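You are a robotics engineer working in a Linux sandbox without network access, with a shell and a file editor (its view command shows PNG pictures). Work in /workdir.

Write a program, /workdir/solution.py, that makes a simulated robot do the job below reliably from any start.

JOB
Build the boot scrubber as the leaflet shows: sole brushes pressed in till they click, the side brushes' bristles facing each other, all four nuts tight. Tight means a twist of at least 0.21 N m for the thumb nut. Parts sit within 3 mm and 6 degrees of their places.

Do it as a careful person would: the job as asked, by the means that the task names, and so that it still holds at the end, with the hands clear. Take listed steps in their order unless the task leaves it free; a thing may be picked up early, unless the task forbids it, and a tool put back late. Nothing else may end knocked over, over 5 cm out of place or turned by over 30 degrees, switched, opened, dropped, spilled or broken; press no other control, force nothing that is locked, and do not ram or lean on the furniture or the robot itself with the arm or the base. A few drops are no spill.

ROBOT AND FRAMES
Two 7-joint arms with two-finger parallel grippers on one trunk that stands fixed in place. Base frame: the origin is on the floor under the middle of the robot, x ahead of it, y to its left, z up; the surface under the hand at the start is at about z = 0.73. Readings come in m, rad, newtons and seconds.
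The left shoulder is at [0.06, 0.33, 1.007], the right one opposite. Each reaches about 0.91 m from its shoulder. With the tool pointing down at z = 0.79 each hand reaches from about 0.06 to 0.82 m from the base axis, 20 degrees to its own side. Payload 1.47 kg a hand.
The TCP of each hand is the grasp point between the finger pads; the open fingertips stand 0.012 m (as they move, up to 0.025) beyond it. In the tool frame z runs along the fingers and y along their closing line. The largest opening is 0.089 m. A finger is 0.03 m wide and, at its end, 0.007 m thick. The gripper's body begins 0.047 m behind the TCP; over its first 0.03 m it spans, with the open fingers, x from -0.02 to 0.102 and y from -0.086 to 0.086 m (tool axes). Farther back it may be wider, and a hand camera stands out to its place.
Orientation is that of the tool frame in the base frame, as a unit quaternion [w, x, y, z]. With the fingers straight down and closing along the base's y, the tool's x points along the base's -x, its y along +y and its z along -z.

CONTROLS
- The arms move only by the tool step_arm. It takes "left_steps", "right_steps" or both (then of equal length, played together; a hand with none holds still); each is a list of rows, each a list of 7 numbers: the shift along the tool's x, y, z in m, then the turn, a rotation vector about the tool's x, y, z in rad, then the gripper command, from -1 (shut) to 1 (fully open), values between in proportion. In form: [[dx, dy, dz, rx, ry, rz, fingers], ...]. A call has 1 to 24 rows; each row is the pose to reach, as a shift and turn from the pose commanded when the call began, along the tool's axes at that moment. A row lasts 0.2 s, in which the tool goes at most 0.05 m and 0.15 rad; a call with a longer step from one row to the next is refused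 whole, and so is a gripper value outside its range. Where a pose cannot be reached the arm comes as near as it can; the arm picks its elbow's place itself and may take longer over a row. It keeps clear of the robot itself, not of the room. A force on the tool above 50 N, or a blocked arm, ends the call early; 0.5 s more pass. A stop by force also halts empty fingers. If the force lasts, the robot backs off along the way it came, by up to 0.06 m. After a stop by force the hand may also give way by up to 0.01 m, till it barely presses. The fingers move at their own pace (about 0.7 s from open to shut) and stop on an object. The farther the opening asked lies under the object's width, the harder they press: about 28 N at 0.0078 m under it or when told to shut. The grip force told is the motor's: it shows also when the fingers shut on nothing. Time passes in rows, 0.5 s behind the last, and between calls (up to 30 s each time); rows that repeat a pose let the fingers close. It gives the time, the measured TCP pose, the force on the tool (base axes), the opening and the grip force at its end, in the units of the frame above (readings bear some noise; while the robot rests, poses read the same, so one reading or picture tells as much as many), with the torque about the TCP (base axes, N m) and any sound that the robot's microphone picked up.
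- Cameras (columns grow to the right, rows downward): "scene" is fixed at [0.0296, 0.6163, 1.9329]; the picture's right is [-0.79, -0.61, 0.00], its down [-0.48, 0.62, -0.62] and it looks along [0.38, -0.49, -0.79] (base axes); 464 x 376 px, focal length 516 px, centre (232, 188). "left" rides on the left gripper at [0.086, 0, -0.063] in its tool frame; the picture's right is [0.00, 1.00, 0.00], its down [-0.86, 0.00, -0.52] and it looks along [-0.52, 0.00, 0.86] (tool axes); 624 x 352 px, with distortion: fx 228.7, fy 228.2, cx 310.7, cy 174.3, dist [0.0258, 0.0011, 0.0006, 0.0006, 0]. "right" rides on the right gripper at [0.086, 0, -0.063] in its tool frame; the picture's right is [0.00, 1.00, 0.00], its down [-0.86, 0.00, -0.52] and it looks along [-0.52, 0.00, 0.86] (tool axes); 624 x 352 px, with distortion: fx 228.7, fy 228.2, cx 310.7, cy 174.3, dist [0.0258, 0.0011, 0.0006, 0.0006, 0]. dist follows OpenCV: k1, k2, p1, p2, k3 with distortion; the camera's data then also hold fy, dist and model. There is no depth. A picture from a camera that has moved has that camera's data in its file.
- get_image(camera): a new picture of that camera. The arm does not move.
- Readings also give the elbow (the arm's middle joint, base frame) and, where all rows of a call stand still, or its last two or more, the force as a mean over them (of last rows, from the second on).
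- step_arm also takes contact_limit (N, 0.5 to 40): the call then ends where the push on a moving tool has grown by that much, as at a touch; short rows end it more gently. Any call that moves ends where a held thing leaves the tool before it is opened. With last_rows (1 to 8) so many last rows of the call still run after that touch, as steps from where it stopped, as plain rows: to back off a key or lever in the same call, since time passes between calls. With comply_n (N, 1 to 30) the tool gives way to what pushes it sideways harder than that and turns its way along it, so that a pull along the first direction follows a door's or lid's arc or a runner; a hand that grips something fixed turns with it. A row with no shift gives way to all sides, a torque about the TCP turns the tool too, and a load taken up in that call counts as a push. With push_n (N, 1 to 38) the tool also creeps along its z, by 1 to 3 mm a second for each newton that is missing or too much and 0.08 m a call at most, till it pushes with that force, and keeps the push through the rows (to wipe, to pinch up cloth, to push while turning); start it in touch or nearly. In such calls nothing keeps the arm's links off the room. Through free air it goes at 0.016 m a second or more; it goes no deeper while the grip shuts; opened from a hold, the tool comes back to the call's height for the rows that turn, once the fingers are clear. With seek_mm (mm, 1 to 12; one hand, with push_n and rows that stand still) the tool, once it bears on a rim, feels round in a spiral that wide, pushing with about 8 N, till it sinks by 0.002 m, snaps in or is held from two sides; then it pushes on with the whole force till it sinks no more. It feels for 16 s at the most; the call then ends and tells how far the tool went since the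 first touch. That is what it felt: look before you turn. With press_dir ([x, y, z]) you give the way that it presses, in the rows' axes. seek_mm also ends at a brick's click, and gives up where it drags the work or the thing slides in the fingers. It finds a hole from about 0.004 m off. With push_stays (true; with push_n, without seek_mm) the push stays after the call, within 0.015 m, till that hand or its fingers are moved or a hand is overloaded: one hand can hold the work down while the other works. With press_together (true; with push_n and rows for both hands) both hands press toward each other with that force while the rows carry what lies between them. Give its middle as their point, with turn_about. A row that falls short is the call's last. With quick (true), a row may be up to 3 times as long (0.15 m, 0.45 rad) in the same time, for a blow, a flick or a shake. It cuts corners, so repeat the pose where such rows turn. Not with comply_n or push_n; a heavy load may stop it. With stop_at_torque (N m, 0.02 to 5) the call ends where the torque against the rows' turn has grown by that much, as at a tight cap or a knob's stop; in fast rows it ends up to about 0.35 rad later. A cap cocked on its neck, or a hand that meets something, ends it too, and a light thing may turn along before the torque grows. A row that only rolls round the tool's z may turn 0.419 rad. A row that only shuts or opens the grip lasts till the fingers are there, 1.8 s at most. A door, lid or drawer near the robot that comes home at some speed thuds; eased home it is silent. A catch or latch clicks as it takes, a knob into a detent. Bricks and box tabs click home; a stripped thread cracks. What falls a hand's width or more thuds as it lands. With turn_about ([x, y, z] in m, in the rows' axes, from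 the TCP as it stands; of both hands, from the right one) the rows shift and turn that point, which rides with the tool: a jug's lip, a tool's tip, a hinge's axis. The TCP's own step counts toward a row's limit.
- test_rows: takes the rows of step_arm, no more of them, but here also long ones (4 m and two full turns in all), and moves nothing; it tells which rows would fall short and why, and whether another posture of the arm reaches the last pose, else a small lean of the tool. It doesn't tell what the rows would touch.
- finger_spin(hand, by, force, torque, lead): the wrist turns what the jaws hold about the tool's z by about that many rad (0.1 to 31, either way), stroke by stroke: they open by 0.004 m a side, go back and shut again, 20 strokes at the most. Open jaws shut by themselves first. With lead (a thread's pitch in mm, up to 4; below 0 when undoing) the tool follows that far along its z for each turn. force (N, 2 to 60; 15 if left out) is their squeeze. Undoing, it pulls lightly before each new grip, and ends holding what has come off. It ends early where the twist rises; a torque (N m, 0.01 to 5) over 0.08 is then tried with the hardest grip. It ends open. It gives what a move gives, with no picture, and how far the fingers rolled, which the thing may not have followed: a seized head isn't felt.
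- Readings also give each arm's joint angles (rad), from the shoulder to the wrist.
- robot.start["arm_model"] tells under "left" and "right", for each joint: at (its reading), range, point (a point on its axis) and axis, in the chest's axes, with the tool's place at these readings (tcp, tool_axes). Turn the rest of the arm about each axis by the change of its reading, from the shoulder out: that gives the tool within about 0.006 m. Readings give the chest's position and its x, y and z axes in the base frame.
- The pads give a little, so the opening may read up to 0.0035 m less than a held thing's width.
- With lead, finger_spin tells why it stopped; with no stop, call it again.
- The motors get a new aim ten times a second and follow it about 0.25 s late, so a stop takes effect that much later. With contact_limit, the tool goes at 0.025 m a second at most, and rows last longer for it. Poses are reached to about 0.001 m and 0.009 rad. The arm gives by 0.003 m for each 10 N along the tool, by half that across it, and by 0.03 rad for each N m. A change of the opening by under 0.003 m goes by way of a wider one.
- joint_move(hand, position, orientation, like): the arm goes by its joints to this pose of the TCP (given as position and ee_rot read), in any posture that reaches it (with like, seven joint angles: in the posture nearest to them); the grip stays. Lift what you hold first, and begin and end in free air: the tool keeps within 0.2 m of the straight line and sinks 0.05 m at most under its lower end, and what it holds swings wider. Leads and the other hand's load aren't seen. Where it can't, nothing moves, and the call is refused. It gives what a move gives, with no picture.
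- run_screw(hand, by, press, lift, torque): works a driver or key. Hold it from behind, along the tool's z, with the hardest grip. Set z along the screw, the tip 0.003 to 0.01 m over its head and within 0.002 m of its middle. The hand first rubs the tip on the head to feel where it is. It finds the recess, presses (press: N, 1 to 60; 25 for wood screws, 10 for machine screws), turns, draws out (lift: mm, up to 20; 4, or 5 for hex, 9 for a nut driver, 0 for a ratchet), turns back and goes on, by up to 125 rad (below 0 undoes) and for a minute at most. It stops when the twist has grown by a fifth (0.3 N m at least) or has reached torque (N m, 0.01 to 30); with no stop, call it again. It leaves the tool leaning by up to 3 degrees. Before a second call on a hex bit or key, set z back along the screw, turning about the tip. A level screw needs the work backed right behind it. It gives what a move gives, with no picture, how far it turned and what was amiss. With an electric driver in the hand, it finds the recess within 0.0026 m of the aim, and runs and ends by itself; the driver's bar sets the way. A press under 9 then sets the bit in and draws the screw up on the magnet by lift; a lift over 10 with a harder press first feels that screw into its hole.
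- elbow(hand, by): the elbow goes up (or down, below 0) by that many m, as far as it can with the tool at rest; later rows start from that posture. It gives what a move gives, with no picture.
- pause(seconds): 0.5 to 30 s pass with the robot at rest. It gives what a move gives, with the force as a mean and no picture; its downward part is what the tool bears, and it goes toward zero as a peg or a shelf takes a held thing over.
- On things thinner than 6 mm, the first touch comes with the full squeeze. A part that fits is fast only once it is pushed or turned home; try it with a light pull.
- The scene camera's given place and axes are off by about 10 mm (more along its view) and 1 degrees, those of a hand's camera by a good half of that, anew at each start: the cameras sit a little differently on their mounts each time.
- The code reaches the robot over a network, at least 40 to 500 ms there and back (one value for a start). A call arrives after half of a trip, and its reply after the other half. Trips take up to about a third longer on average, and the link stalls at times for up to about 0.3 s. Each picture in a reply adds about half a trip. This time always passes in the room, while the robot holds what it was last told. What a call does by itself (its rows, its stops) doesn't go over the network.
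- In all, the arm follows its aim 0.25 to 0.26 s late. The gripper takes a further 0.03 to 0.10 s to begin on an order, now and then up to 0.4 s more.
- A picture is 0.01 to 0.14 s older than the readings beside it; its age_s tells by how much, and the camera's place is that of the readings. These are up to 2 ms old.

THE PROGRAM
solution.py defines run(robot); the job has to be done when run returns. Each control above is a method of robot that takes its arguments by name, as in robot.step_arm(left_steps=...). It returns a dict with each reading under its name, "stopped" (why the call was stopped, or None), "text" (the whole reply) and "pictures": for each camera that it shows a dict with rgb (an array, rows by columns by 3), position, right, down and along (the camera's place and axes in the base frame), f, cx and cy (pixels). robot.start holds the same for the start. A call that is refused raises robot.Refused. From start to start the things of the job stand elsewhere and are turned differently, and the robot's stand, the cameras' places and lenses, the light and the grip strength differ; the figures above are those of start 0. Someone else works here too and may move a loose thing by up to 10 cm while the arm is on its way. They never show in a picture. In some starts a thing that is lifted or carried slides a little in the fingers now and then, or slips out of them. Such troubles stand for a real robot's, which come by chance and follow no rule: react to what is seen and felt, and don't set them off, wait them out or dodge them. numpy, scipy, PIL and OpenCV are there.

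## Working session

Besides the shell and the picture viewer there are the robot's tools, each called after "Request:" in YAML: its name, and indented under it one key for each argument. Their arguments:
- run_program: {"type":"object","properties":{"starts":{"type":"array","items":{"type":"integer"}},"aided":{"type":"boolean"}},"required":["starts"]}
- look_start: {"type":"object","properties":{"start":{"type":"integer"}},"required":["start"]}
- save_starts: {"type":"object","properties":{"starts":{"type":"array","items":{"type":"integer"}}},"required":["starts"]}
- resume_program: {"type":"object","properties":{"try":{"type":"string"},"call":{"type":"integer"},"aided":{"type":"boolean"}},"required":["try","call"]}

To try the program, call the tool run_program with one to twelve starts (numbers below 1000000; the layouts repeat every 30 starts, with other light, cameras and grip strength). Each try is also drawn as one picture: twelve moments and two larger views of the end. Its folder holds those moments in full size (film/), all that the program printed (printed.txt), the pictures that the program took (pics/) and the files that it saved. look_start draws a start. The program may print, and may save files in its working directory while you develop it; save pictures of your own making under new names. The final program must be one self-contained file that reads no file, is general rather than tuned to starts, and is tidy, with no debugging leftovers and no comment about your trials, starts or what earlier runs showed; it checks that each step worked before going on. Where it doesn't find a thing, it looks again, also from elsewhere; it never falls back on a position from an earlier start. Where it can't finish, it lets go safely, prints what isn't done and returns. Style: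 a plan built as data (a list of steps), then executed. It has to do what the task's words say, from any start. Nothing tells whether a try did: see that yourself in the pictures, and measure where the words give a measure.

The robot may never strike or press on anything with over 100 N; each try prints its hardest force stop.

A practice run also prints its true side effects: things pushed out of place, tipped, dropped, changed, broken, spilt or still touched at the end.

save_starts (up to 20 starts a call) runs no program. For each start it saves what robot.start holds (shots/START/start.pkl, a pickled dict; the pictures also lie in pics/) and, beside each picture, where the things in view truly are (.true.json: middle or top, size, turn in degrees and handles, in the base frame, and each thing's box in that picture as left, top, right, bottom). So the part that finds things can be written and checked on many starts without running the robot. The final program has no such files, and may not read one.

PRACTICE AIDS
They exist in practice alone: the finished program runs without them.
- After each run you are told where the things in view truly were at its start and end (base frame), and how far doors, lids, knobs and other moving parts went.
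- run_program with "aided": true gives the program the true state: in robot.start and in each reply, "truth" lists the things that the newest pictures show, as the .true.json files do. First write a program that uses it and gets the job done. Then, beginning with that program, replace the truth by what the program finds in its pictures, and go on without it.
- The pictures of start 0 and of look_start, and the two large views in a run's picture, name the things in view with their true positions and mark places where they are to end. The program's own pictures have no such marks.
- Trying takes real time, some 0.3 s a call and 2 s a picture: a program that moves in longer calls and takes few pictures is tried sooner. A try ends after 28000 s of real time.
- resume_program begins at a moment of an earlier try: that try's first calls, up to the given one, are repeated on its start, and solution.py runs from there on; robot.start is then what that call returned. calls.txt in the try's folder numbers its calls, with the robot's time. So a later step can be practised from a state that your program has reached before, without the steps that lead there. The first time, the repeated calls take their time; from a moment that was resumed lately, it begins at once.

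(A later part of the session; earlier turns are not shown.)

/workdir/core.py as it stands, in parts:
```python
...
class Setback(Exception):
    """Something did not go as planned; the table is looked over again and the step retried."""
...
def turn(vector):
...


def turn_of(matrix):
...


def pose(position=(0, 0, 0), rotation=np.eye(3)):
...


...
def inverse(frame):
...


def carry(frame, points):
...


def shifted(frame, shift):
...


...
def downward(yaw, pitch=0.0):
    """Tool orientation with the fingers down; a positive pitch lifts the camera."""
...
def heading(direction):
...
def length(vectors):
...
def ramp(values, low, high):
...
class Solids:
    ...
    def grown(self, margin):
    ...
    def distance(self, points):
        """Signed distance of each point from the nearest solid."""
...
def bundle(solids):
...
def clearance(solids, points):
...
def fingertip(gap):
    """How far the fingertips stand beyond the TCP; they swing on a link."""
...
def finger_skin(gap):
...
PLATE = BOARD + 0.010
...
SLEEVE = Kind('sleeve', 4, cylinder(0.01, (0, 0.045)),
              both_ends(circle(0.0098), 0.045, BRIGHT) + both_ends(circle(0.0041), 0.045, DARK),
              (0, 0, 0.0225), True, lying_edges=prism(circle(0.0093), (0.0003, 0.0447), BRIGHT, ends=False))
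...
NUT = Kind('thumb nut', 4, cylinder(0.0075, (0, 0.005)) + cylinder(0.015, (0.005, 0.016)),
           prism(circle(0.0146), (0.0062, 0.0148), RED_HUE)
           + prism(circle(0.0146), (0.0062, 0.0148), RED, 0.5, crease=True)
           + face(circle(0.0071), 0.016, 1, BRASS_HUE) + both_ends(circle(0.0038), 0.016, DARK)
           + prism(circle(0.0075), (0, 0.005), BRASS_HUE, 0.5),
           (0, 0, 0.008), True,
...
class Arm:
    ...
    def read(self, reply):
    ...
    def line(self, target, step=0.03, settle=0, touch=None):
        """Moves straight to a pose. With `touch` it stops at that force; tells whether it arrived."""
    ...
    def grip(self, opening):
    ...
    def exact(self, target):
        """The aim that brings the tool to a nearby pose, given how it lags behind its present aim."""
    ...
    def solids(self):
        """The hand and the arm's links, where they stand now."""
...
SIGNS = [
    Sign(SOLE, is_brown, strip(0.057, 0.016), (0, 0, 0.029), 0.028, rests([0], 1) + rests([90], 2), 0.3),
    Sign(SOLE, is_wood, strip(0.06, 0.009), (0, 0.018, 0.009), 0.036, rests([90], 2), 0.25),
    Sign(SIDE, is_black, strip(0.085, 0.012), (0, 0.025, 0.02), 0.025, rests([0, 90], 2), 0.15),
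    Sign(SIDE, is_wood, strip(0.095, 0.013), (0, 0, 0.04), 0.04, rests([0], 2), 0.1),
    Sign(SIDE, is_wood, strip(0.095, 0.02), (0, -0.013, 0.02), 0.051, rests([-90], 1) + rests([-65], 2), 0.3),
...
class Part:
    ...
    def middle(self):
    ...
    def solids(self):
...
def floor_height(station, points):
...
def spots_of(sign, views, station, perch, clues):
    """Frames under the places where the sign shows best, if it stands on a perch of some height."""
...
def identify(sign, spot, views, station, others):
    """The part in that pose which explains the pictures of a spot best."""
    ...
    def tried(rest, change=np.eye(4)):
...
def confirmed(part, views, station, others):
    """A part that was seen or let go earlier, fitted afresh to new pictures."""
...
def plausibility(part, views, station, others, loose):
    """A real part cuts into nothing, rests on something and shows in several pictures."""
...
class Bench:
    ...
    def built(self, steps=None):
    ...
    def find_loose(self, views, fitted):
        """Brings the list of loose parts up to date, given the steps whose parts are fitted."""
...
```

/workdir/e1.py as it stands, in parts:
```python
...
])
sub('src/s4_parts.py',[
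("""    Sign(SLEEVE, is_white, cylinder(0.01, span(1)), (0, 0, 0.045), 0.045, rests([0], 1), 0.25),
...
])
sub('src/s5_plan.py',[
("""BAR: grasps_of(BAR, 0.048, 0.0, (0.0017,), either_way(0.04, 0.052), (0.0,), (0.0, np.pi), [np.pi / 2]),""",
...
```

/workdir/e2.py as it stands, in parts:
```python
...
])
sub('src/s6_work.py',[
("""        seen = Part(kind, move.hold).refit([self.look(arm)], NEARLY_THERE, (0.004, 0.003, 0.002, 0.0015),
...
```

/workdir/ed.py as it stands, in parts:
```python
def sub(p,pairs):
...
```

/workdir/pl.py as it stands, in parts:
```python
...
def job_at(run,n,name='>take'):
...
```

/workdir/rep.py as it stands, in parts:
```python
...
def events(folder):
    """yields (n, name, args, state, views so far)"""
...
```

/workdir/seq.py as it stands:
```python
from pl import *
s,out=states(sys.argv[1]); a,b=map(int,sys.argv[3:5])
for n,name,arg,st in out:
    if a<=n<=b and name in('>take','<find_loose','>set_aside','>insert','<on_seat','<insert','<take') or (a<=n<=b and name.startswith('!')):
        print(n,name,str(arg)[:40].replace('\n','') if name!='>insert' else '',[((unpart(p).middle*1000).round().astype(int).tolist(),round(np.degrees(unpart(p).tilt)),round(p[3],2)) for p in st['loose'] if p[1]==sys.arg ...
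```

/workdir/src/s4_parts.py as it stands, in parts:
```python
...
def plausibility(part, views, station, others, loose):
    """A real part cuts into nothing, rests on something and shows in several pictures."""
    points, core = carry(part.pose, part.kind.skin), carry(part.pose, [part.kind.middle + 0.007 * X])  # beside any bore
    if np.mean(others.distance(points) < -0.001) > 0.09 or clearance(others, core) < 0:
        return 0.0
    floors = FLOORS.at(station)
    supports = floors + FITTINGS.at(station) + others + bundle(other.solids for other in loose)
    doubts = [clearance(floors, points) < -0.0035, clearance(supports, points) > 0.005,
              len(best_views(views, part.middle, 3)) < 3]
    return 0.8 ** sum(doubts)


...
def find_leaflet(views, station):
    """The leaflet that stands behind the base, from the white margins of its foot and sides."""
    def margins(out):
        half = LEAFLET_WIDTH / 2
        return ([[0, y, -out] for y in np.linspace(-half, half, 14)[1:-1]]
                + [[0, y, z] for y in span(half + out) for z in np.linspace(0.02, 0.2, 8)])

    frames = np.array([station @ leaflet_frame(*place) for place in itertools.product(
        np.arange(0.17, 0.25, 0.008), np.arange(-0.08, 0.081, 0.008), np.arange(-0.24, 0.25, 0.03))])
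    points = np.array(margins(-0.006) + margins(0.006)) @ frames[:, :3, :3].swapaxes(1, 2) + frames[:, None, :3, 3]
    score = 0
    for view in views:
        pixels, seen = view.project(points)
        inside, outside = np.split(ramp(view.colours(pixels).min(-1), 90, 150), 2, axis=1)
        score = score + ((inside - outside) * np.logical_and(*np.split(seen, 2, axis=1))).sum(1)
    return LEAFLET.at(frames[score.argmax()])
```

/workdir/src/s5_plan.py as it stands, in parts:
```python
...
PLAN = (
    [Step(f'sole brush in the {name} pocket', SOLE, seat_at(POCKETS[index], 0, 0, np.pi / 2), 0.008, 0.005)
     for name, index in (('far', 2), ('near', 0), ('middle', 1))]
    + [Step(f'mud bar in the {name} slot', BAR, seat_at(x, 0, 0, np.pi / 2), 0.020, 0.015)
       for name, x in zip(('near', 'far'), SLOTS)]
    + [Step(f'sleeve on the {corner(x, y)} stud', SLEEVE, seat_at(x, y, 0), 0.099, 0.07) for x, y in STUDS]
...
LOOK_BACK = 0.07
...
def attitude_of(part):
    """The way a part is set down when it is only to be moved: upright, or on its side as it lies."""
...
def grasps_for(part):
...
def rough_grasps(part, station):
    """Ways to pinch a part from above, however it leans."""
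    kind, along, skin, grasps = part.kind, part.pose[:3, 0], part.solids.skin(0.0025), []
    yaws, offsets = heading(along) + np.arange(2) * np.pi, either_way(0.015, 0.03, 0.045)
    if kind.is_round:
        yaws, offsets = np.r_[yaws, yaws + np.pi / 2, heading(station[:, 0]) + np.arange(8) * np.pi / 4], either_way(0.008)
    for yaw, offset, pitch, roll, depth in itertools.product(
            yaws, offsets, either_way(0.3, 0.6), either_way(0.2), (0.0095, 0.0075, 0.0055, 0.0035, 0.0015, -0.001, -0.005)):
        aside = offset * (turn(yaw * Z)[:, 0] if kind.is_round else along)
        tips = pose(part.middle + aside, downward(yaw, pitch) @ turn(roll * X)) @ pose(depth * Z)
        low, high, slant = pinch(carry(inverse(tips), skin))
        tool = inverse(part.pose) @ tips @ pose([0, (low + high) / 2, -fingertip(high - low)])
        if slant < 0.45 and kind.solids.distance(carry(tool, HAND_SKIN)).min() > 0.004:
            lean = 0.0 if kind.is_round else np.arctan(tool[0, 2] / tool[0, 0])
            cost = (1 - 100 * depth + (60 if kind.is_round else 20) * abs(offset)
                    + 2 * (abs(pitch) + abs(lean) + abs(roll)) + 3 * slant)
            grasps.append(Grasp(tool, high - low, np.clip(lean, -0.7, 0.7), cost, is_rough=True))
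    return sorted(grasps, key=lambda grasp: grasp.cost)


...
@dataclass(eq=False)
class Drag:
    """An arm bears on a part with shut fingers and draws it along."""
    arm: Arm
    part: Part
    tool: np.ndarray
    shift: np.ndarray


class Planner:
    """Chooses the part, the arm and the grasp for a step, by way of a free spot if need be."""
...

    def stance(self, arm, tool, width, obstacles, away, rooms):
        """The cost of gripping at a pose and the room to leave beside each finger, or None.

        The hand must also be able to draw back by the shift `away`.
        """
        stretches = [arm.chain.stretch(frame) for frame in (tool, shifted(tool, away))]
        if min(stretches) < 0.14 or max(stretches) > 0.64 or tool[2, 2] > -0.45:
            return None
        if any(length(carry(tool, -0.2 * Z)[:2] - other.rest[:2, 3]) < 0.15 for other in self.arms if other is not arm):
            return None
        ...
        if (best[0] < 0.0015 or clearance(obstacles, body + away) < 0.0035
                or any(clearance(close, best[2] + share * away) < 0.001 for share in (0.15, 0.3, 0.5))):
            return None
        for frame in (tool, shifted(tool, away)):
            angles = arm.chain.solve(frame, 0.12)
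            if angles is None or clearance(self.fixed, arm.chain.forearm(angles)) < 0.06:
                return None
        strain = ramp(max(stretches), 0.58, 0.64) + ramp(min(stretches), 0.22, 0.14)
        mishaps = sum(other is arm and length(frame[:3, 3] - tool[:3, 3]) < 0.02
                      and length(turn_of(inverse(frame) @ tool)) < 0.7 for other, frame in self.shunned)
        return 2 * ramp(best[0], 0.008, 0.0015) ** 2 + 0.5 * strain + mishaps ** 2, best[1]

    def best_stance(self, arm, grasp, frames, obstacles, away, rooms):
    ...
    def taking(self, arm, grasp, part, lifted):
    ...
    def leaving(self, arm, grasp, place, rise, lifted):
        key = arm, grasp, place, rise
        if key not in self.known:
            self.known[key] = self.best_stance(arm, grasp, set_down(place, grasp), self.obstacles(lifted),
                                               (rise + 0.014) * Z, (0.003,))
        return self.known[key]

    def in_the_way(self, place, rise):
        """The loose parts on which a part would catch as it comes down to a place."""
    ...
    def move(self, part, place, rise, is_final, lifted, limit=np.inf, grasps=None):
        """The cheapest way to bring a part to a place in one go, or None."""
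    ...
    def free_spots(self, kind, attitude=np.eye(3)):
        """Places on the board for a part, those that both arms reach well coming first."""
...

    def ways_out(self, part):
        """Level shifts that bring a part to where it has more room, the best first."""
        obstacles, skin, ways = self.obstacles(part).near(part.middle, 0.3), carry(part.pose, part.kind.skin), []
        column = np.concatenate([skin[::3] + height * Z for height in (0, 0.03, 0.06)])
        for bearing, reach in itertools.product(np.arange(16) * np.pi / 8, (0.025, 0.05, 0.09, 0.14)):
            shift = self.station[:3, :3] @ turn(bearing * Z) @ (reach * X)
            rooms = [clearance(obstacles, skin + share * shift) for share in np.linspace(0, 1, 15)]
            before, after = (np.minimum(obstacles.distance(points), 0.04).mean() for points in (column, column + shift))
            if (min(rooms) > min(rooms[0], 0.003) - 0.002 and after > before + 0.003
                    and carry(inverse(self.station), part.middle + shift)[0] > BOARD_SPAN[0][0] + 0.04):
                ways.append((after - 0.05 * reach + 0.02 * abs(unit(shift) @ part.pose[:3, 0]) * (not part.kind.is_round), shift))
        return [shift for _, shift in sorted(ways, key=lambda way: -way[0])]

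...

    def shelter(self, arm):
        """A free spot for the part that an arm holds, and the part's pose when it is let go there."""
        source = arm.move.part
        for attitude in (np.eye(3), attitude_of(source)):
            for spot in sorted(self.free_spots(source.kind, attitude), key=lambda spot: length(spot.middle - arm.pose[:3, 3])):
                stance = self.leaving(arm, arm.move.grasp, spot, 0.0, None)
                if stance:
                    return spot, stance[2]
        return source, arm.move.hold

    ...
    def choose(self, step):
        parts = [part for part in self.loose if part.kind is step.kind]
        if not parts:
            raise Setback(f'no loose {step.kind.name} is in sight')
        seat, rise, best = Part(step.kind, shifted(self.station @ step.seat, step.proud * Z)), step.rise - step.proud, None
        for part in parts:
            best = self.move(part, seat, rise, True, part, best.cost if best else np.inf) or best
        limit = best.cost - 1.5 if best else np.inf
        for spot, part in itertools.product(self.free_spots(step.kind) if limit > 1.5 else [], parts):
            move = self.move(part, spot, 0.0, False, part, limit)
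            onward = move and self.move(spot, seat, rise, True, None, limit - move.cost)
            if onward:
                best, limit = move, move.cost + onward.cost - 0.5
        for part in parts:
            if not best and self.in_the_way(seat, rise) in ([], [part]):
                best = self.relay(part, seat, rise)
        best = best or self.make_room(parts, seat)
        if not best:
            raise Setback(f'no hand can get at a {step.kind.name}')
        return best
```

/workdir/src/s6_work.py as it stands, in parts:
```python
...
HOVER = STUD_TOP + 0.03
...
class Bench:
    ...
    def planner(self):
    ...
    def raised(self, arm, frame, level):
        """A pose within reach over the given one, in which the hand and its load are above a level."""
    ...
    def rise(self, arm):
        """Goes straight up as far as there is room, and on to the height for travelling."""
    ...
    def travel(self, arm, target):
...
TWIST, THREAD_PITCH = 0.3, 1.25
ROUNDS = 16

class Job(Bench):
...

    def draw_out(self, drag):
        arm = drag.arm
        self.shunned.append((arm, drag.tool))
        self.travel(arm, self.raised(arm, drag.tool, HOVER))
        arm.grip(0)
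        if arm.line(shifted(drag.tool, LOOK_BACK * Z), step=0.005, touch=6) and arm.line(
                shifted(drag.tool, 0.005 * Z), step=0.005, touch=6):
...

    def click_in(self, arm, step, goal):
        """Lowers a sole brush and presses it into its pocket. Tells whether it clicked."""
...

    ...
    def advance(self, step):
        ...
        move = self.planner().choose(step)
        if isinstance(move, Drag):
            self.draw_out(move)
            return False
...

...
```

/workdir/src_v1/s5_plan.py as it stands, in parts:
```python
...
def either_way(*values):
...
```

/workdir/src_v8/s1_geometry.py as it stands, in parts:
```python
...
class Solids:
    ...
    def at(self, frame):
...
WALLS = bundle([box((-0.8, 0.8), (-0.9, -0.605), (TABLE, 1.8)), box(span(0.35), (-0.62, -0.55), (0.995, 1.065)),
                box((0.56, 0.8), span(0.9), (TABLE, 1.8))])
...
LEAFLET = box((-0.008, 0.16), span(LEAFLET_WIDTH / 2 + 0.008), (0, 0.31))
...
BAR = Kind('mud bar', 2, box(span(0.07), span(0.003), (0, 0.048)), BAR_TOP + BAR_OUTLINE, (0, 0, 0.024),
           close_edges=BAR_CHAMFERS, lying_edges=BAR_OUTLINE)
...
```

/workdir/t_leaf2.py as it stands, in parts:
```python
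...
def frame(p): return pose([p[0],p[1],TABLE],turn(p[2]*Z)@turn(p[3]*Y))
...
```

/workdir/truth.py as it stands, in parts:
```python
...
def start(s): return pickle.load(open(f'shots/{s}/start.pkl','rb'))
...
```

```bash
cd /workdir; export OMP_NUM_THREADS=1 OPENBLAS_NUM_THREADS=1; cat tr.py | cut -c1-220 | head -20; sed -n 296,332p src/s1_geometry.py; grep -n -E "^(SOLE|BAR|SIDE|SLEEVE)(_BLOCK)? =" -A1 src/s1_geometry.py | cut -c1-200; for a in "234:mud bar:188" "222:mud bar:190" "236:mud bar:189" "238:mud bar:166" "215:mud bar:159" "225:mud bar:185" "227:sleeve:390" "229:thumb nut:580"; do IFS=: read r k n <<< "$a"; echo "== $r"; python seq.py 024_$r "$k" $n 900 | grep find_loose | sed 's/np.float64//g; s/<find_loose None//' | head -7 | cut -c1-120; done
```

```text
"""tr.py run kindprefix from to : changes of the truth"""
import pickle,sys,numpy as np
n=0; seen={}
for name,kw,rep,t in pickle.load(open(f'runs/{sys.argv[1]}/rec.pkl','rb')):
    if name=='note': continue
    if name!='start': n+=1
    if n>int(sys.argv[4]): break
    for x in rep.get('truth') or []:
        if sys.argv[2]=='-' or sys.argv[2] in x['name']:
            k=(x['name'],np.array(x['centre']),x['tilt'],x['yaw'])
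            if not any(o[0]==k[0] and np.abs(o[1]-k[1]).max()<.0025 and abs(o[2]-k[2])<4 for o in seen.values()):
                seen[len(seen)]=k
                if n>=int(sys.argv[3]): print(n,x['name'],x['centre'],'yaw',x['yaw'],'tilt',x['tilt'])
BOARD = TABLE + 0.012
PLATE = BOARD + 0.010
STUD_TOP = PLATE + 0.099
BOARD_SPAN = (-0.215, 0.145), span(0.44)
PLATE_SPAN = span(0.135), span(0.12)
POCKETS = (-0.062, 0.0, 0.062)
SLOTS = (-0.12, 0.12)
STUDS = [(x, y) for y in (0.092, -0.092) for x in (0.065, -0.065)]


def bracket(x, y, inner, wall, reach):
    """The three walls of a U that opens toward the middle of the base."""
    end, outer = y + np.sign(y) * wall, inner + wall
    return [((x - outer, x + outer), (y, end))] + [
        ((x + side * inner, x + side * outer), (y - np.sign(y) * reach, y)) for side in (-1, 1)]


POCKET_WALLS = [w for x in POCKETS for y in span(0.0605) for w in bracket(x, y, 0.0185, 0.003, 0.030)]
SLOT_WALLS = [w for x in SLOTS for y in span(0.0705) for w in bracket(x, y, 0.0035, 0.004, 0.020)]
POCKET_TOP, SLOT_TOP = PLATE + 0.0075, PLATE + 0.0195
BASE_EDGES = np.array(
    [row for w in POCKET_WALLS for row in face(rectangle(*w), POCKET_TOP, 1, BRIGHT)]
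    + [row for w in SLOT_WALLS for row in face(rectangle(*w), SLOT_TOP, 1, BRIGHT)]
    + prism(rectangle(*PLATE_SPAN), (BOARD, PLATE), GREEN, 0.3))
STUD_SOLIDS = bundle(cylinder(0.004, (PLATE, STUD_TOP), x, y) for x, y in STUDS)
FLOORS = bundle([box((-0.25, 0.6), (-0.62, 0.8), (TABLE - 0.04, TABLE)),
                 box(*BOARD_SPAN, (TABLE, BOARD)), box(*PLATE_SPAN, (BOARD, PLATE))])
FITTINGS = bundle(
    [box(*w, (PLATE, POCKET_TOP)) for w in POCKET_WALLS] + [box(*w, (PLATE, SLOT_TOP)) for w in SLOT_WALLS]
    + [box(BOARD_SPAN[0], span(0.006, y), (BOARD, BOARD + 0.014)) for y in span(0.434)]
    + [box(span(0.011, x), span(0.017, y), (BOARD, BOARD + 0.014))
       for x in (-0.105, -0.035) for y in span(0.062, -0.30)]
    + [cylinder(0.004, (BOARD, BOARD + 0.014), -0.17, y) for y in (0.205, 0.265, 0.325, 0.385)])
WALLS = bundle([box((-0.8, 0.8), (-0.9, -0.605), (TABLE, 1.8)), box(span(0.35), (-0.62, -0.55), (0.995, 1.065)),
                box((0.56, 0.8), span(0.9), (TABLE, 1.8))])
LEAFLET_WIDTH, LEAFLET_LEAN = 0.424, 0.48
LEAFLET = box((-0.008, 0.16), span(LEAFLET_WIDTH / 2 + 0.008), (0, 0.31))
361:SOLE_BLOCK = box(span(0.06), span(0.018), (0, 0.018))
362:SOLE = Kind('sole brush', 3, SOLE_BLOCK + box(span(0.057), span(0.016), (0.018, 0.04)),
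363-            prism(rectangle(span(0.06), span(0.018)), (0.0024, 0.0185), WOOD_HUE)
--
377:BAR = Kind('mud bar', 2, box(span(0.07), span(0.003), (0, 0.048)), BAR_TOP + BAR_OUTLINE, (0, 0, 0.024),
378-           close_edges=BAR_CHAMFERS, lying_edges=BAR_OUTLINE)
379:SLEEVE = Kind('sleeve', 4, cylinder(0.01, (0, 0.045)),
380-              both_ends(circle(0.0098), 0.045, BRIGHT) + both_ends(circle(0.0041), 0.045, DARK),
--
382:SIDE_BLOCK = box(span(0.095), span(0.013), (0, 0.04))
383:SIDE = Kind('side brush', 2, SIDE_BLOCK + box(span(0.086), (0.013, 0.038), (0.003, 0.037)),
384-            prism(rectangle(span(0.095), span(0.0132)), (0.0007, 0.04), WOOD)
== 234
221  []
251  [([676, -17, 770], 22, (0.48))]
291  []
321  [([676, -16, 769], 21, (0.48))]
361  [([676, -32, 769], 22, (0.48))]
391  []
421  []
== 222
223  [([728, -82, 740], 68, (0.91))]
245  [([727, -82, 742], 68, np.float32(0.85))]
289  [([728, -81, 741], 69, np.float32(0.82))]
331  [([727, -81, 741], 68, np.float32(0.78))]
372  [([728, -81, 742], 68, np.float32(0.76))]
412  [([729, -80, 740], 69, np.float32(0.82))]
434  [([729, -81, 741], 68, np.float32(0.73))]
== 236
223  [([349, -64, 745], 90, (0.8)), ([480, -354, 766], 0, (0.72))]
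285  [([349, -64, 745], 90, np.float32(0.72))]
307  [([348, -65, 745], 90, np.float32(0.76))]
348  [([349, -64, 745], 90, np.float32(0.76))]
370  [([349, -64, 745], 90, np.float32(0.74))]
392  [([348, -65, 745], 90, np.float32(0.78))]
431  [([348, -64, 745], 90, np.float32(0.75))]
== 238
200  [([410, -75, 771], 61, (0.85)), ([480, -355, 766], 0, (0.71))]
249  [([409, -76, 771], 62, np.float32(0.75)), ([516, 155, 766], 0, np.float32(0.64))]
297  [([409, -75, 770], 64, np.float32(0.69)), ([517, 216, 766], 0, np.float32(0.68))]
345  [([409, -75, 771], 67, np.float32(0.79)), ([515, 157, 766], 0, np.float32(0.7))]
393  [([409, -75, 772], 67, np.float32(0.78)), ([517, 215, 766], 0, np.float32(0.69))]
441  [([410, -76, 770], 68, np.float32(0.7)), ([516, 155, 766], 0, np.float32(0.68))]
489  [([410, -75, 770], 67, np.float32(0.81)), ([516, 216, 766], 0, np.float32(0.73))]
== 215
192  [([430, -406, 766], 0, (0.73)), ([375, -142, 774], 27, (0.72))]
268  [([374, -142, 774], 27, np.float32(0.76))]
316  [([375, -142, 774], 27, np.float32(0.73))]
367  [([375, -141, 774], 27, np.float32(0.81))]
415  [([371, -142, 769], 46, (0.78))]
455  [([371, -142, 769], 47, np.float32(0.72))]
498  [([372, -147, 769], 47, np.float32(0.77))]
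== 225
219  [([425, -99, 774], 25, (0.72)), ([480, -354, 766], 0, (0.7))]
296  [([421, -108, 770], 45, (0.76))]
346  [([421, -108, 769], 47, np.float32(0.7))]
394  [([421, -108, 770], 46, np.float32(0.72))]
442  [([422, -110, 769], 46, np.float32(0.73))]
485  [([422, -110, 769], 46, np.float32(0.69))]
533  [([422, -110, 770], 46, np.float32(0.71))]
== 227
409  [([549, -41, 762], 90, (0.67))]
437  []
459  []
481  [([542, -41, 762], 90, (0.58))]
509  [([540, -41, 762], 90, 0.56)]
531  [([539, -41, 762], 90, 0.56)]
553  [([542, -41, 762], 90, 0.58)]
== 229
637  [([617, -118, 767], 90, 0.77)]
667  [([617, -117, 767], 90, 0.62)]
698  [([617, -117, 767], 90, 0.71)]
728  [([617, -117, 767], 90, 0.74)]
758  [([617, -117, 767], 90, 0.63)]
789  [([617, -118, 767], 90, 0.63)]
820  [([617, -118, 767], 90, 0.81)]
```

```bash
cd /workdir; export OMP_NUM_THREADS=1 OPENBLAS_NUM_THREADS=1; for a in "234:mud bar:186" "238:mud bar:166" "215:mud bar:159" "227:sleeve:318" "229:thumb:505"; do IFS=: read r k n <<< "$a"; echo "== $r"; python tr.py 024_start$r "$k" $n 900 | grep -v -E "tilt 0(\.0)?$" | tail -4; done; echo; python tr.py 024_start236 sleeve 180 300; python dump.py 024_start229 607 616 | grep -v '[<>]' | cut -c1-170;  python dump.py 024_start229 641 646 | grep -v '[<>]'| cut -c1-170; python dump.py 024_start227 378 387 | grep -v '[<>]'| cut -c1-170;  python dump.py 024_start236 254 263 | grep -v '[<>]'| cut -c1-170; python dump.py 024_start234 190 221 | grep -E -A9 '>circle' | grep pic
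```

```text
== 234
186 mud bar [0.619, -0.108, 0.816] yaw -90.0 tilt 1
187 mud bar [0.625, -0.108, 0.816] yaw -90.0 tilt 14
188 mud bar [0.664, -0.105, 0.746] yaw -90.0 tilt 126
== 238
258 mud bar [0.521, 0.17, 0.783] yaw 180.0 tilt 1
259 mud bar [0.527, 0.186, 0.784] yaw 174.0 tilt 1
260 mud bar [0.521, 0.204, 0.783] yaw 82.0 tilt 1
306 mud bar [0.524, 0.201, 0.783] yaw -93.0 tilt 1
== 215
208 mud bar [0.346, -0.106, 0.785] yaw 90.0 tilt 1
373 mud bar [0.37, -0.141, 0.771] yaw -90.0 tilt 43
381 mud bar [0.371, -0.141, 0.769] yaw -90.0 tilt 48
465 mud bar [0.372, -0.147, 0.768] yaw -90.0 tilt 51
== 227
318 spacer sleeve [0.546, -0.069, 0.762] yaw 180.0 tilt 90
369 spacer sleeve [0.58, -0.097, 0.78] yaw 165.0 tilt 1
370 spacer sleeve [0.58, -0.097, 0.775] yaw 164.0 tilt 1
383 spacer sleeve [0.546, -0.041, 0.761] yaw -180.0 tilt 90
== 229
598 thumb nut [0.581, -0.199, 0.871] yaw -55.0 tilt 1
600 thumb nut [0.58, -0.196, 0.871] yaw -55.0 tilt 1
601 thumb nut [0.581, -0.196, 0.866] yaw -55.0 tilt 1
602 thumb nut [0.582, -0.196, 0.859] yaw -55.0 tilt 1

189 spacer sleeve [0.15, 0.049, 0.371] yaw -9.0 tilt 19
190 spacer sleeve [0.627, -0.182, 0.009] yaw -119.0 tilt 90
607 joint r 1545.1 [ 609.5 -117.2  904.8] F [-0.1  0.5  0.3] g35.5  
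608 step_ r 1546.9 [ 609.4 -117.8  866.1] F [ 0.6  0.4 -0.1] g29.0  
609 pic right
610 step_ r 1549.3 [ 607.4 -117.8  831.5] F [-0.9  0.2  0.1] g29.0 {'contact_limit': 6} 
611 step_ r 1552.0 [ 609.2 -116.1  806. ] F [0.3 0.7 2. ] g29.0 {'contact_limit': 6} stopped in row 9 (right hand): TOUCH
612 step_ r 1554.1 [ 609.  -117.5  866.4] F [-0.5 -0.1 -0.7] g29.0  
    !take the fingers met something on their way to the thumb nut 
613 step_ r 1555.4 [ 608.5 -117.7  905. ] F [ 0.  -1.  -0.7] g29.0  
614 step_ l 1556.8 [ 299.8  359.8 1219.8] F [-0.9  0.1  0.2] g88.2  
615 joint r 1560.0 [ 299.6 -360.2 1219.4] F [-0.5  0.6 -0.7] g29.0  
616 joint l 1565.9 [ 578.7   73.9 1000.5] F [ 0.3 -0.1 -0.7] g88.2  
641 step_ r 1638.2 [ 609.  -117.8  831.5] F [ 0.2 -0.2 -0.5] g28.4 {'contact_limit': 6} 
642 step_ r 1640.8 [ 608.5 -116.4  806.2] F [1.  0.7 0.9] g28.4 {'contact_limit': 6} stopped in row 9 (right hand): TOUCH
643 step_ r 1642.9 [ 608.7 -117.3  867. ] F [-0.7  0.  -0.2] g28.4  
    !take the fingers met something on their way to the thumb nut 
644 step_ r 1644.2 [ 609.2 -117.5  905.5] F [0.3 0.2 0.5] g28.4  
645 joint r 1646.5 [ 300.  -360.2 1219.7] F [0.1 1.4 0.3] g28.4  
646 joint l 1651.3 [515.2 -63.8 999.8] F [-0.4 -0.1  0.6] g88.2  
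378 joint r 984.8 [545.1 -87.1 908.5] F [ 0.1 -1.6  1.3] g26.2  
379 step_ r 986.5 [545.1 -86.  854.4] F [-0.5 -0.4 -0.5] g70.5  
380 pic right
381 step_ r 989.3 [545.4 -79.3 820.3] F [-0.5  0.4 -0.9] g70.5 {'contact_limit': 6} 
382 step_ r 991.9 [546.1 -73.  784.9] F [-1.2  0.1  0.2] g70.5 {'contact_limit': 6} 
383 step_ r 993.4 [547.4 -69.8 795. ] F [-4.2  0.9 14.4] g0.0  heard: pop
384 step_ r 995.9 [547.3 -70.2 795.4] F [-0.1  0.1  0.5] g70.7  
385 step_ r 998.2 [545.3 -86.6 854.2] F [0.5 0.3 0.7] g70.7  
    !take the fingers did not close on the sleeve 
386 step_ r 999.8 [545.4 -86.9 906.2] F [-0.4 -0.4  0.5] g70.7  
387 joint r 1002.9 [ 299.8 -360.7 1220.3] F [0.1 0.9 0.6] g70.7  
254 joint r 614.4 [ 300.  -359.8 1219.8] F [-0.1 -0.2 -0.7] g88.6  
255 joint l 616.8 [349.2  -3.4 892.1] F [-0.5 -0.7 -0.6] g89.1  
256 step_ l 618.5 [349.7  -4.2 844.5] F [-1.   0.   0.7] g40.3  
257 pic left
258 step_ l 621.3 [346.3  -4.1 809. ] F [ 0.1 -0.3  0.1] g40.3 {'contact_limit': 6} 
259 step_ l 623.9 [345.   -2.8 775.1] F [ 0.  -0.8  0.3] g40.3 {'contact_limit': 6} 
260 step_ l 625.2 [345.   -2.8 775.3] F [ 0.4 -0.5  0.6] g0.0  
261 step_ l 626.5 [345.   -2.8 775.3] F [0.8 0.1 0.6] g39.9  
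262 step_ l 628.6 [349.1  -3.6 844.8] F [0.3 0.3 0. ] g39.9  
    !take the fingers did not close on the sleeve 
263 step_ l 630.3 [348.7  -2.  903.9] F [-0.5 -0.3 -0.1] g39.9  
215 pic right
217 pic right
219 pic right
221 pic right
```

```bash
cd /workdir; export OMP_NUM_THREADS=1 OPENBLAS_NUM_THREADS=1; cat > e.py <<'EOF'
from ed import sub
s=open('src/s5_plan.py').read()
a=s.index("    def ways_out(self, part):"); b=s.index("    def shelter(self, arm):")
s=s[:a]+'''    def ways_out(self, part, course):
        """How far a part may be pushed along a course's x to where it can be gripped, each with its cost."""
        skin, fixed = carry(part.pose, part.kind.skin), self.fixed + self.floors
        loose = bundle(other.solids for other in self.loose if other is not part)
        least = [(solids, min(clearance(solids, skin), room) - 0.0025) for solids, room in ((fixed, 0.001), (loose, 0.02))]
        for reach in np.arange(0.01, 0.2, 0.01):
            shift = reach * course[:3, 0]
            moved = Part(part.kind, shifted(part.pose, shift))
            if any(clearance(solids, skin + shift) < room for solids, room in least):
                return
            costs = (grasp.cost + start[0] for grasp, arm in itertools.product(grasps_for(moved), self.arms)
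                     if (start := self.taking(arm, grasp, moved, part)))
            yield next(costs, 8 - 10 * reach) + 3 * reach + 2 * self.mishaps(None, course), reach

    def touches(self, part, course):
        """Ways to set a finger, or both when they are shut, down behind a part: cost, arm, pose and opening."""
        skin, obstacles = carry(inverse(course), part.solids.skin(0.0025)), self.obstacles(part)
        for aside, height in itertools.product(either_way(0.004, 0.008, 0.012), (-0.005, -0.001, 0.003, 0.007)):
            met = skin[(np.abs(skin[:, 1] - aside) < 0.004) & (skin[:, 2] > height + 0.003)]
            for yaw, pitch, finger in itertools.product(np.arange(4) * np.pi / 2 if len(met) else [], either_way(0.4),
                                                        either_way(0.02, 0.03, 0.048)):
                opening = max(0, 2 * abs(finger) - 0.01)
                tool = (course @ pose([skin[:, 0].min() - 0.023, aside, height], downward(yaw, pitch))
                        @ pose([0, -finger, -fingertip(opening)]))
                if clearance(part.solids, carry(tool, finger_skin(opening))) > 0.005:
                    cost = 100 * height + 60 * abs(aside) + 2 * abs(pitch) + 10 * abs(finger)
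                    yield from ((cost + stance[0], arm, tool, opening) for arm in self.arms
                                if (stance := self.stance(arm, tool, opening, obstacles, LOOK_BACK * Z, (0,))))

    def push(self, part):
        """A way to push a part out of a place where it cannot be gripped, never toward the table's edge; or None."""
        obstacles, ways = self.obstacles(part), []
        for bearing in either_way(np.pi / 2):
            course = pose(part.middle, self.station[:3, :3] @ turn(bearing * Z))
            reaches = list(self.ways_out(part, course))[1:] if self.mishaps(None, course) < 2 else []
            for (cost, arm, tool, opening), (gain, reach) in itertools.product(reaches and self.touches(part, course), reaches):
                ways.append((cost + gain, Push(arm, part, tool, opening, course, reach + 0.01)))
        for _, push in sorted(ways, key=lambda way: way[0]):
            if all(self.stance(push.arm, shifted(push.tool, reach * push.course[:3, 0]), push.opening, obstacles,
                               LOOK_BACK * Z, (0,)) for reach in np.arange(push.reach, 0, -0.01)):
                return push
        return None

    def shift_aside(self, part):
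        """A move that brings a part to any free spot, or None."""
        spots = self.free_spots(part.kind, attitude_of(part))
        moves = (self.move(part, spot, 0.0, False, part, grasps=grasps)
                 for grasps in (None, rough_grasps(part, self.station)) for spot in spots)
        return next(filter(None, moves), None)

    def make_room(self, parts, seat):
        """Shifts to a free spot what lies on the seat, or one of the parts, or else one of their neighbours.

        If there is no room to grip any of them, one is pushed, and at last the fingers may graze what is fitted.
        """
        def gap(other, things):
            return min(clearance(thing.solids, carry(other.pose, other.kind.skin)) for thing in things)

        on_seat = sorted((other for other in self.loose if gap(other, [seat]) < 0.02), key=lambda other: -other.middle[2])
        stuck = list(dict.fromkeys(on_seat + parts))
        neighbours = sorted((other for other in self.loose if other not in stuck and gap(other, parts + [seat]) < 0.07),
                            key=lambda other: gap(other, parts + [seat]))
        grazing = Planner(self.arms, self.station, self.fixed.grown(-0.004), self.loose, self.shunned)
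        remedies = [(self.shift_aside, stuck + neighbours), (self.push, stuck), (grazing.shift_aside, stuck), (grazing.push, stuck)]
        return next(filter(None, (remedy(part) for remedy, things in remedies for part in things)), None)

'''+s[b:]
open('src/s5_plan.py','w').write(s)
sub('src/s5_plan.py', [
('''class Drag:
    """An arm bears on a part with shut fingers and draws it along."""
    arm: Arm
    part: Part
    tool: np.ndarray
    shift: np.ndarray
''','''class Push:
    """An arm sets a finger down behind a part and pushes it along."""
    arm: Arm
    part: Part
    tool: np.ndarray
    opening: float
    course: np.ndarray  # a frame in the part's middle, whose x is the way of the push
    reach: float
'''),
('''        mishaps = sum(other is arm and length(frame[:3, 3] - tool[:3, 3]) < 0.02
                      and length(turn_of(inverse(frame) @ tool)) < 0.7 for other, frame in self.shunned)
        return 2 * ramp(best[0], 0.008, 0.0015) ** 2 + 0.5 * strain + mishaps ** 2, best[1]
''','''        return 2 * ramp(best[0], 0.008, 0.0015) ** 2 + 0.5 * strain + self.mishaps(arm, tool) ** 2, best[1]
'''),
('''    def stance(self, arm, tool, width, obstacles, away, rooms):
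''','''    def mishaps(self, arm, frame):
        """How often an arm has failed at about this pose; with no arm, how often a push has taken this course."""
        return sum(other is arm and length(tried[:3, 3] - frame[:3, 3]) < 0.02
                   and length(turn_of(inverse(tried) @ frame)) < 0.7 for other, tried in self.shunned)

    def stance(self, arm, tool, width, obstacles, away, rooms):
'''),
('''            raise Setback(f'no loose {step.kind.name} is in sight')
''','''            raise Setback(f'no loose {step.kind.name} is in sight')
        # One that has fallen onto the base comes first, before further parts hem it in.
        parts = [part for part in parts if floor_height(self.station, part.middle) == PLATE] or parts
'''),
('''        best = best or self.make_room(parts, seat)
''','''        best = best or self.make_room(self.in_the_way(seat, rise) or parts, seat)
'''),
("""    yaws, offsets = heading(along) + np.arange(2) * np.pi, either_way(0.015, 0.03, 0.045)
    if kind.is_round:
        yaws, offsets = np.r_[yaws, yaws + np.pi / 2, heading(station[:, 0]) + np.arange(8) * np.pi / 4], either_way(0.008)
""","""    yaws = heading(along) + np.arange(2) * np.pi
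    offsets = either_way(*{NUT: [0.008], SLEEVE: [0.011, 0.022]}.get(kind, [0.015, 0.03, 0.045]))
    if kind.is_round:
        yaws = np.r_[yaws, yaws + np.pi / 2, heading(station[:, 0]) + np.arange(8) * np.pi / 4]
"""),
])
s=open('src/s6_work.py').read()
a=s.index("    def draw_out(self, drag):"); b=s.index("    def click_in(self")
s=s[:a]+'''    def push_out(self, push):
        arm, way = push.arm, push.course[:3, 0]
        self.shunned.append((None, push.course))
        self.travel(arm, self.raised(arm, push.tool, HOVER))
        arm.grip(push.opening)
        if arm.line(shifted(push.tool, 0.035 * Z), step=0.005, touch=6) and arm.line(arm.exact(push.tool), step=0.004, touch=6):
            arm.line(shifted(arm.aim, push.reach * way), step=0.005, touch=12)
            arm.line(shifted(arm.aim, -0.004 * way), touch=12)
            self.astray.append(Part(push.part.kind, shifted(push.part.pose, arm.pose[:3, 3] - push.tool[:3, 3])))
        self.rise(arm)

'''+s[b:]
open('src/s6_work.py','w').write(s)
sub('src/s6_work.py', [("""        if isinstance(move, Drag):
            self.draw_out(move)""","""        if isinstance(move, Push):
            self.push_out(move)"""),("ROUNDS = 16","ROUNDS = 24")])
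sub('src/dev_rec.py',[("draw_out","push_out")])
EOF
python e.py; cat > t_p.py <<'EOF'
from pl import *
import time
def show(j,step):
    t=time.time()
    try:
        m=j.planner().choose(step); loc=lambda p:(1e3*carry(inverse(j.station),p)).round().astype(int)
        print(' ',m.part.kind.name,loc(m.part.middle),type(m).__name__,m.arm.name,*((round(m.cost,2),round(m.grasp.pitch,2),'rough',m.grasp.is_rough,m.is_final,round(m.opening,4),loc((m.hold@m.grasp.tool)[:3,3]),(m.hold@m.grasp.tool)[:3,1:3].T.round(2).tolist()) if isinstance(m,Move) else ('way',m.course[:2,0].round(1),'reach',round(m.reach,3),'open',round(m.opening,3),loc(m.tool[:3,3]),m.tool[:3,1:3].T.round(2).tolist())),'%.0fs'%(time.time()-t),flush=True); return m
    except Setback as s: print(' ',s,round(time.time()-t),flush=True)
if __name__=='__main__':
  for a in sys.argv[1:]:
    r,n=a.split(':'); j,e=job_at(r,int(n),'<find_loose'); print(a)
    for _ in range(3):
        step=PLAN[len(j.done)]; m=show(j,step)
        if m is None or m.part.kind is step.kind: break
        j.loose.remove(m.part)
EOF
(python t_p.py 024_215:192 024_225:219 024_238:200 024_222:223 024_215:498 > f0.txt 2>&1 &); sleep 4; (python t_p.py 024_236:285 024_227:350 024_227:409 024_229:637 021_183:300 > f1.txt 2>&1 &); sleep 3; python pv.py 2 1 024_234:215,217,219,221
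```

```text
(no output)
```

View /workdir/v/a.png

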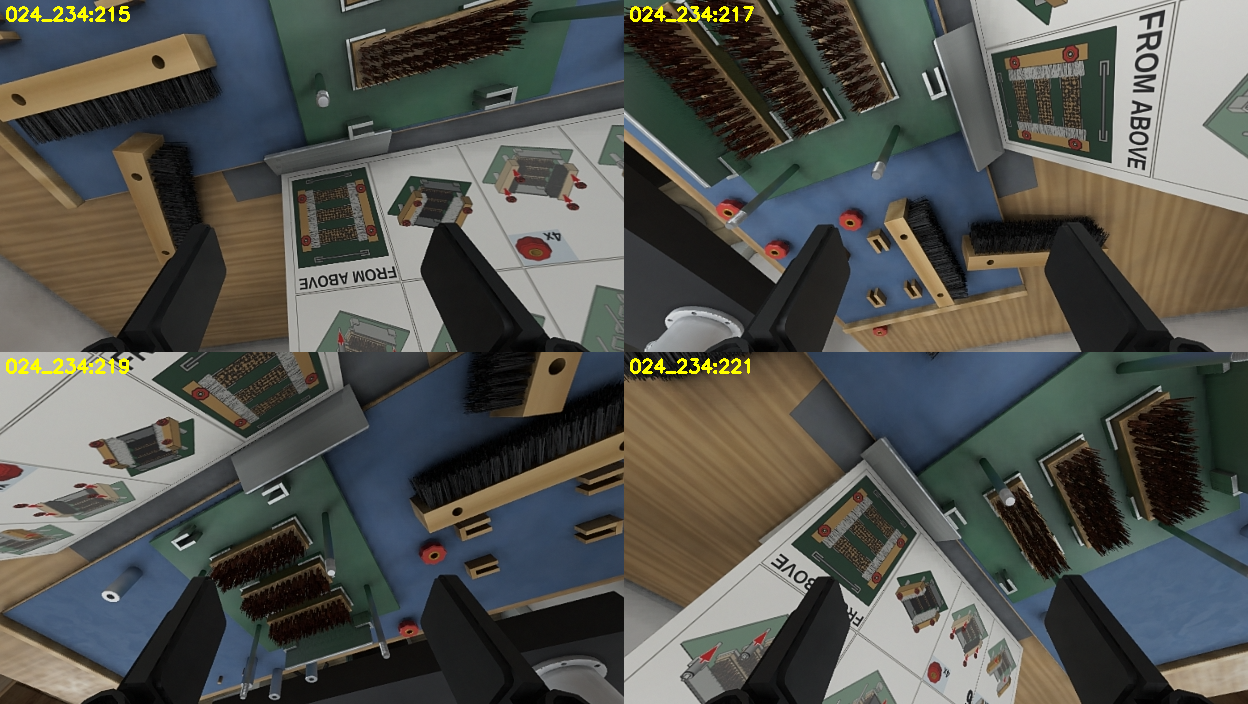

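```bash
cd /workdir; export OMP_NUM_THREADS=1 OPENBLAS_NUM_THREADS=1; cat > t.py <<'EOF'
from pl import *
ev,views,arms=events('runs/024_start234')
for k,(n,name,a,st,nv) in enumerate(ev):
    if name=='>survey': v0=nv
    if name=='>find_loose' and n==221: break
V=views[v0:nv]; j,e=job_at('024_234',221,'>find_loose'); pickle.dump(V,open('v/V.pkl','wb')) if 0 else 0
others=j.built()+j.leaflet+WALLS.at(j.station); print((inverse(j.station)@j.leaflet.frames[0]@inverse(LEAFLET.frames[0])).round(3))
for s in (1,-1):
    T=pose([.664,-.105,.746],turn(np.pi/2*Z)@turn(s*np.radians(54)*X))@pose(-BAR.middle)
    p=confirmed(Part(BAR,T),V,j.station,others); print(s,p.middle.round(3),np.degrees(p.tilt),p.score,plausibility(p,V,j.station,others,j.loose))
for sign in SIGNS:
    if sign.kind is BAR:
        for spot in spots_of(sign,V,j.station,0,[p.middle for p in j.astray]):
            if length(spot[:2,3]-[.664,-.105])<.06:
                p=identify(sign,spot,V,j.station,others); print(sign.height,spot[:3,3].round(3),round(np.degrees(heading(spot[:,0]))),p.middle.round(3),round(np.degrees(p.tilt)),round(p.score,2))
EOF
python t.py; cat f0.txt f1.txt; sed -n 366,378p src/s1_geometry.py
```

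```text
[[ 0.887  0.029  0.462  0.17 ]
 [-0.026  1.    -0.013  0.049]
 [-0.462  0.     0.887  0.73 ]
 [ 0.     0.     0.     1.   ]]
1 [ 0.669 -0.105  0.742] 78.64308768116479 0.45361155 0.0
-1 [ 0.665 -0.105  0.746] 52.36603227446256 0.8584194 0.0
0.008 [ 0.669 -0.104  0.73 ] 90 [ 0.665 -0.105  0.746] 51 0.86
024_215:192
  thumb nut [-108 -155  750] Move right 0.0 0.0 rough False False 0.053 [-108 -155  771] [[-0.86, 0.5, -0.0], [0.0, -0.0, -1.0]] 3s
  thumb nut [-173 -133  750] Move right 0.3 0.0 rough False False 0.053 [-173 -133  771] [[-0.87, 0.49, -0.0], [0.0, -0.0, -1.0]] 3s
  sleeve [-190   99  764] Move left 0.08 0.0 rough False False 0.036 [-190   99  799] [[1.0, 0.0, 0.0], [0.0, 0.0, -1.0]] 3s
024_225:219
  thumb nut [-189  -96  750] Move left 0.0 0.0 rough False False 0.053 [-189  -96  771] [[-0.5, 0.87, -0.0], [0.0, -0.0, -1.0]] 3s
  mud bar [-90 -44 774] Push left way [ 0. -1.] reach 0.1 open 0.05 [-124   49  791] [[1.0, 0.0, -0.0], [-0.0, -0.0, -1.0]] 80s
024_238:200
  thumb nut [-194  -10  750] Move left 0.0 0.0 rough False False 0.053 [-194  -10  771] [[-0.01, 1.0, -0.0], [0.0, -0.0, -1.0]] 9s
  thumb nut [ -58 -168  750] Move right 0.01 0.0 rough False False 0.053 [ -58 -168  771] [[-0.86, 0.51, -0.0], [0.0, -0.0, -1.0]] 8s
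  mud bar [-105  -20  771] Push left way [ 0. -1.] reach 0.14 open 0.05 [-131   73  788] [[1.0, 0.0, -0.0], [-0.0, -0.0, -1.0]] 76s
024_222:223
  mud bar [162 -27 740] Push right way [0. 1.] reach 0.09 open 0 [ 162 -120  760] [[-1.0, 0.0, 0.0], [-0.0, 0.0, -1.0]] 6s
024_236:285
  mud bar [-166   -9  745] Push left way [ 0. -1.] reach 0.14 open 0 [-166   84  768] [[-0.0, 1.0, 0.0], [0.0, 0.0, -1.0]] 19s
024_227:350
  sleeve [ 31 -65 762] Move right 5.46 -0.8 rough False True 0.026 [ 32 -91 783] [[1.0, 0.05, 0.0], [-0.03, 0.7, -0.72]] 1s
024_227:409
  sleeve [ 34 -37 762] Push left way [-0. -1.] reach 0.08 open 0.05 [  0   9 779] [[1.0, -0.0, -0.0], [-0.0, 0.0, -1.0]] 108s
            (0, 0, 0.02), close_edges=prism(rectangle(span(0.06), span(0.018)), (0.0004, 0.0176), WOOD_HUE),
            lying_edges=prism(rectangle(span(0.0597), span(0.0176)), (0.0004, 0.0178), RED)
            + prism(rectangle(span(0.06), span(0.018)), (0, 0.018), RED, 0.5, crease=True)
            + prism(rectangle(span(0.0555), span(0.0137)), (0.018, 0.038), WOOD_HUE, 0.2))
# A bar's ends count three times, since they tell it from other bright lines and grey strips.
BAR_OUTLINE = [row for row in prism(rectangle(span(0.07), span(0.0027)), (0.0003, 0.0472), ANY)
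               for _ in range(1 if row[3] else 3)]
BAR_TOP = face(rectangle(span(0.0697), span(0.0023)), 0.047, 1, BRIGHT)
BAR_CHAMFERS = ([row for row in face(rectangle(span(0.07), span(0.00307)), 0.0465, 1, ANY)
                 + face(rectangle(span(0.0685), span(0.0015)), 0.048, 1, ANY, 0.5) if row[3]]
                + [row for row in face(rectangle(span(0.07), span(0.003)), 0.0465, 1, BRIGHT, 5) if not row[3]])
BAR = Kind('mud bar', 2, box(span(0.07), span(0.003), (0, 0.048)), BAR_TOP + BAR_OUTLINE, (0, 0, 0.024),
           close_edges=BAR_CHAMFERS, lying_edges=BAR_OUTLINE)
```

```bash
cd /workdir; export OMP_NUM_THREADS=1 OPENBLAS_NUM_THREADS=1; cat f0.txt f1.txt | tail -n 14 | cut -c1-170; cat > e.py <<'EOF'
from ed import sub
sub('src/s5_plan.py', [
('''        neighbours = sorted((other for other in self.loose if other not in stuck and gap(other, parts + [seat]) < 0.07),
                            key=lambda other: gap(other, parts + [seat]))
''','''        near, farther = ([other for other in self.loose if other not in stuck and gap(other, parts + [seat]) < reach]
                         for reach in (0.035, 0.08))
'''),
('''        remedies = [(self.shift_aside, stuck + neighbours), (self.push, stuck), (grazing.shift_aside, stuck), (grazing.push, stuck)]
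''','''        remedies = [(self.shift_aside, stuck + near), (self.push, stuck), (grazing.push, stuck),
                    (grazing.shift_aside, stuck), (self.shift_aside, farther)]
'''),
("        key = arm, grasp, place, rise\n","        key = arm, grasp, place, rise, lifted\n"),
])
sub('src/s4_parts.py', [
("""    if np.mean(others.distance(points) < -0.001) > 0.09 or clearance(others, core) < 0:""",
 """    if np.mean(others.distance(points) < -0.001) > (0.3 if part.score > 0.72 else 0.09) or clearance(others, core) < 0:"""),
("np.arange(0.17, 0.25, 0.008)","np.arange(0.162, 0.25, 0.008)")])
EOF
python e.py; cat > t.py <<'EOF'
from t_p import *
ev,views,arms=events('runs/024_start234')
for k,(n,name,a,st,nv) in enumerate(ev):
    if name=='>survey': v0=nv
    if name=='>find_loose' and n in (221,251):
        j,e=job_at('024_234',n,'>find_loose'); j.find_loose(views[v0:nv],j.done); print([(p.middle.round(3),p.score) for p in j.loose if p.kind is BAR])
show(j,PLAN[4])
EOF
python t.py; cat mkresume.py | cut -c1-200
```

```text
  thumb nut [-189  -96  750] Move left 0.0 0.0 rough False False 0.053 [-189  -96  771] [[-0.5, 0.87, -0.0], [0.0, -0.0, -1.0]] 3s
  mud bar [-90 -44 774] Push left way [ 0. -1.] reach 0.1 open 0.05 [-124   49  791] [[1.0, 0.0, -0.0], [-0.0, -0.0, -1.0]] 80s
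024_238:200
  thumb nut [-194  -10  750] Move left 0.0 0.0 rough False False 0.053 [-194  -10  771] [[-0.01, 1.0, -0.0], [0.0, -0.0, -1.0]] 9s
  thumb nut [ -58 -168  750] Move right 0.01 0.0 rough False False 0.053 [ -58 -168  771] [[-0.86, 0.51, -0.0], [0.0, -0.0, -1.0]] 8s
  mud bar [-105  -20  771] Push left way [ 0. -1.] reach 0.14 open 0.05 [-131   73  788] [[1.0, 0.0, -0.0], [-0.0, -0.0, -1.0]] 76s
024_222:223
  mud bar [162 -27 740] Push right way [0. 1.] reach 0.09 open 0 [ 162 -120  760] [[-1.0, 0.0, 0.0], [-0.0, 0.0, -1.0]] 6s
024_236:285
  mud bar [-166   -9  745] Push left way [ 0. -1.] reach 0.14 open 0 [-166   84  768] [[-0.0, 1.0, 0.0], [0.0, 0.0, -1.0]] 19s
024_227:350
  sleeve [ 31 -65 762] Move right 5.46 -0.8 rough False True 0.026 [ 32 -91 783] [[1.0, 0.05, 0.0], [-0.03, 0.7, -0.72]] 1s
024_227:409
  sleeve [ 34 -37 762] Push left way [-0. -1.] reach 0.08 open 0.05 [  0   9 779] [[1.0, -0.0, -0.0], [-0.0, 0.0, -1.0]] 108s
[(array([ 0.665, -0.105,  0.746]), np.float64(0.8644092082977295))]
[(array([ 0.665, -0.105,  0.746]), np.float64(0.8272950649261475))]
  mud bar [ 150 -100  746] Push right way [0. 1.] reach 0.05 open 0.03 [ 130 -193  769] [[-1.0, 0.0, 0.0], [-0.0, 0.0, -1.0]] 8s
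"""mkresume.py run:n:name ... : dev module that restores the job's state"""
from pl import *
import base64
S=[]
for a in sys.argv[1:]:
    run,n,name=a.split(':'); s,out=states(run); e=[e for e in out if e[0]>=int(n) and e[1]==name][0]; print(run,e[0],e[3]['clock'])
    S.append(({k:s[k] for k in ('arm_model','chest position','chest axes')},e[3]))
open('src/dev_resume.py','w').write('''

import base64
STATES = pickle.loads(base64.b64decode(%r))
def _run(robot):
    s, st = min(STATES, key=lambda e: abs(e[1]['clock'] - robot.start['clock']))
    robot.start = {**robot.start, **robot.pause(seconds=0.5), **s}; robot.log[0][2].update({k: v for k, v in robot.start.items() if k != 'pictures'})
    j = Job(robot); K = {k.name: k for k in KINDS}; un = lambda p: Part(K[p[1]], p[2], p[3])
    j.station = st['station']; j.leaflet = Solids(st['leaflet'], LEAFLET.halves, [False]); j.done = [PLAN[i] for i in st['done']]
    j.loose = [un(p) for p in st['loose']]; j.astray = [un(p) for p in st['astray']]
    for a, x in zip(j.arms, st['arms']): a.mount, a.bias, a.gain = x['mount'], x['bias'], x['gain']
    try: j.carry_out([x for x in PLAN if x not in j.done][0]); print('step done')
    except Setback as e: print(e)
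'''%base64.b64encode(pickle.dumps(S)))
```

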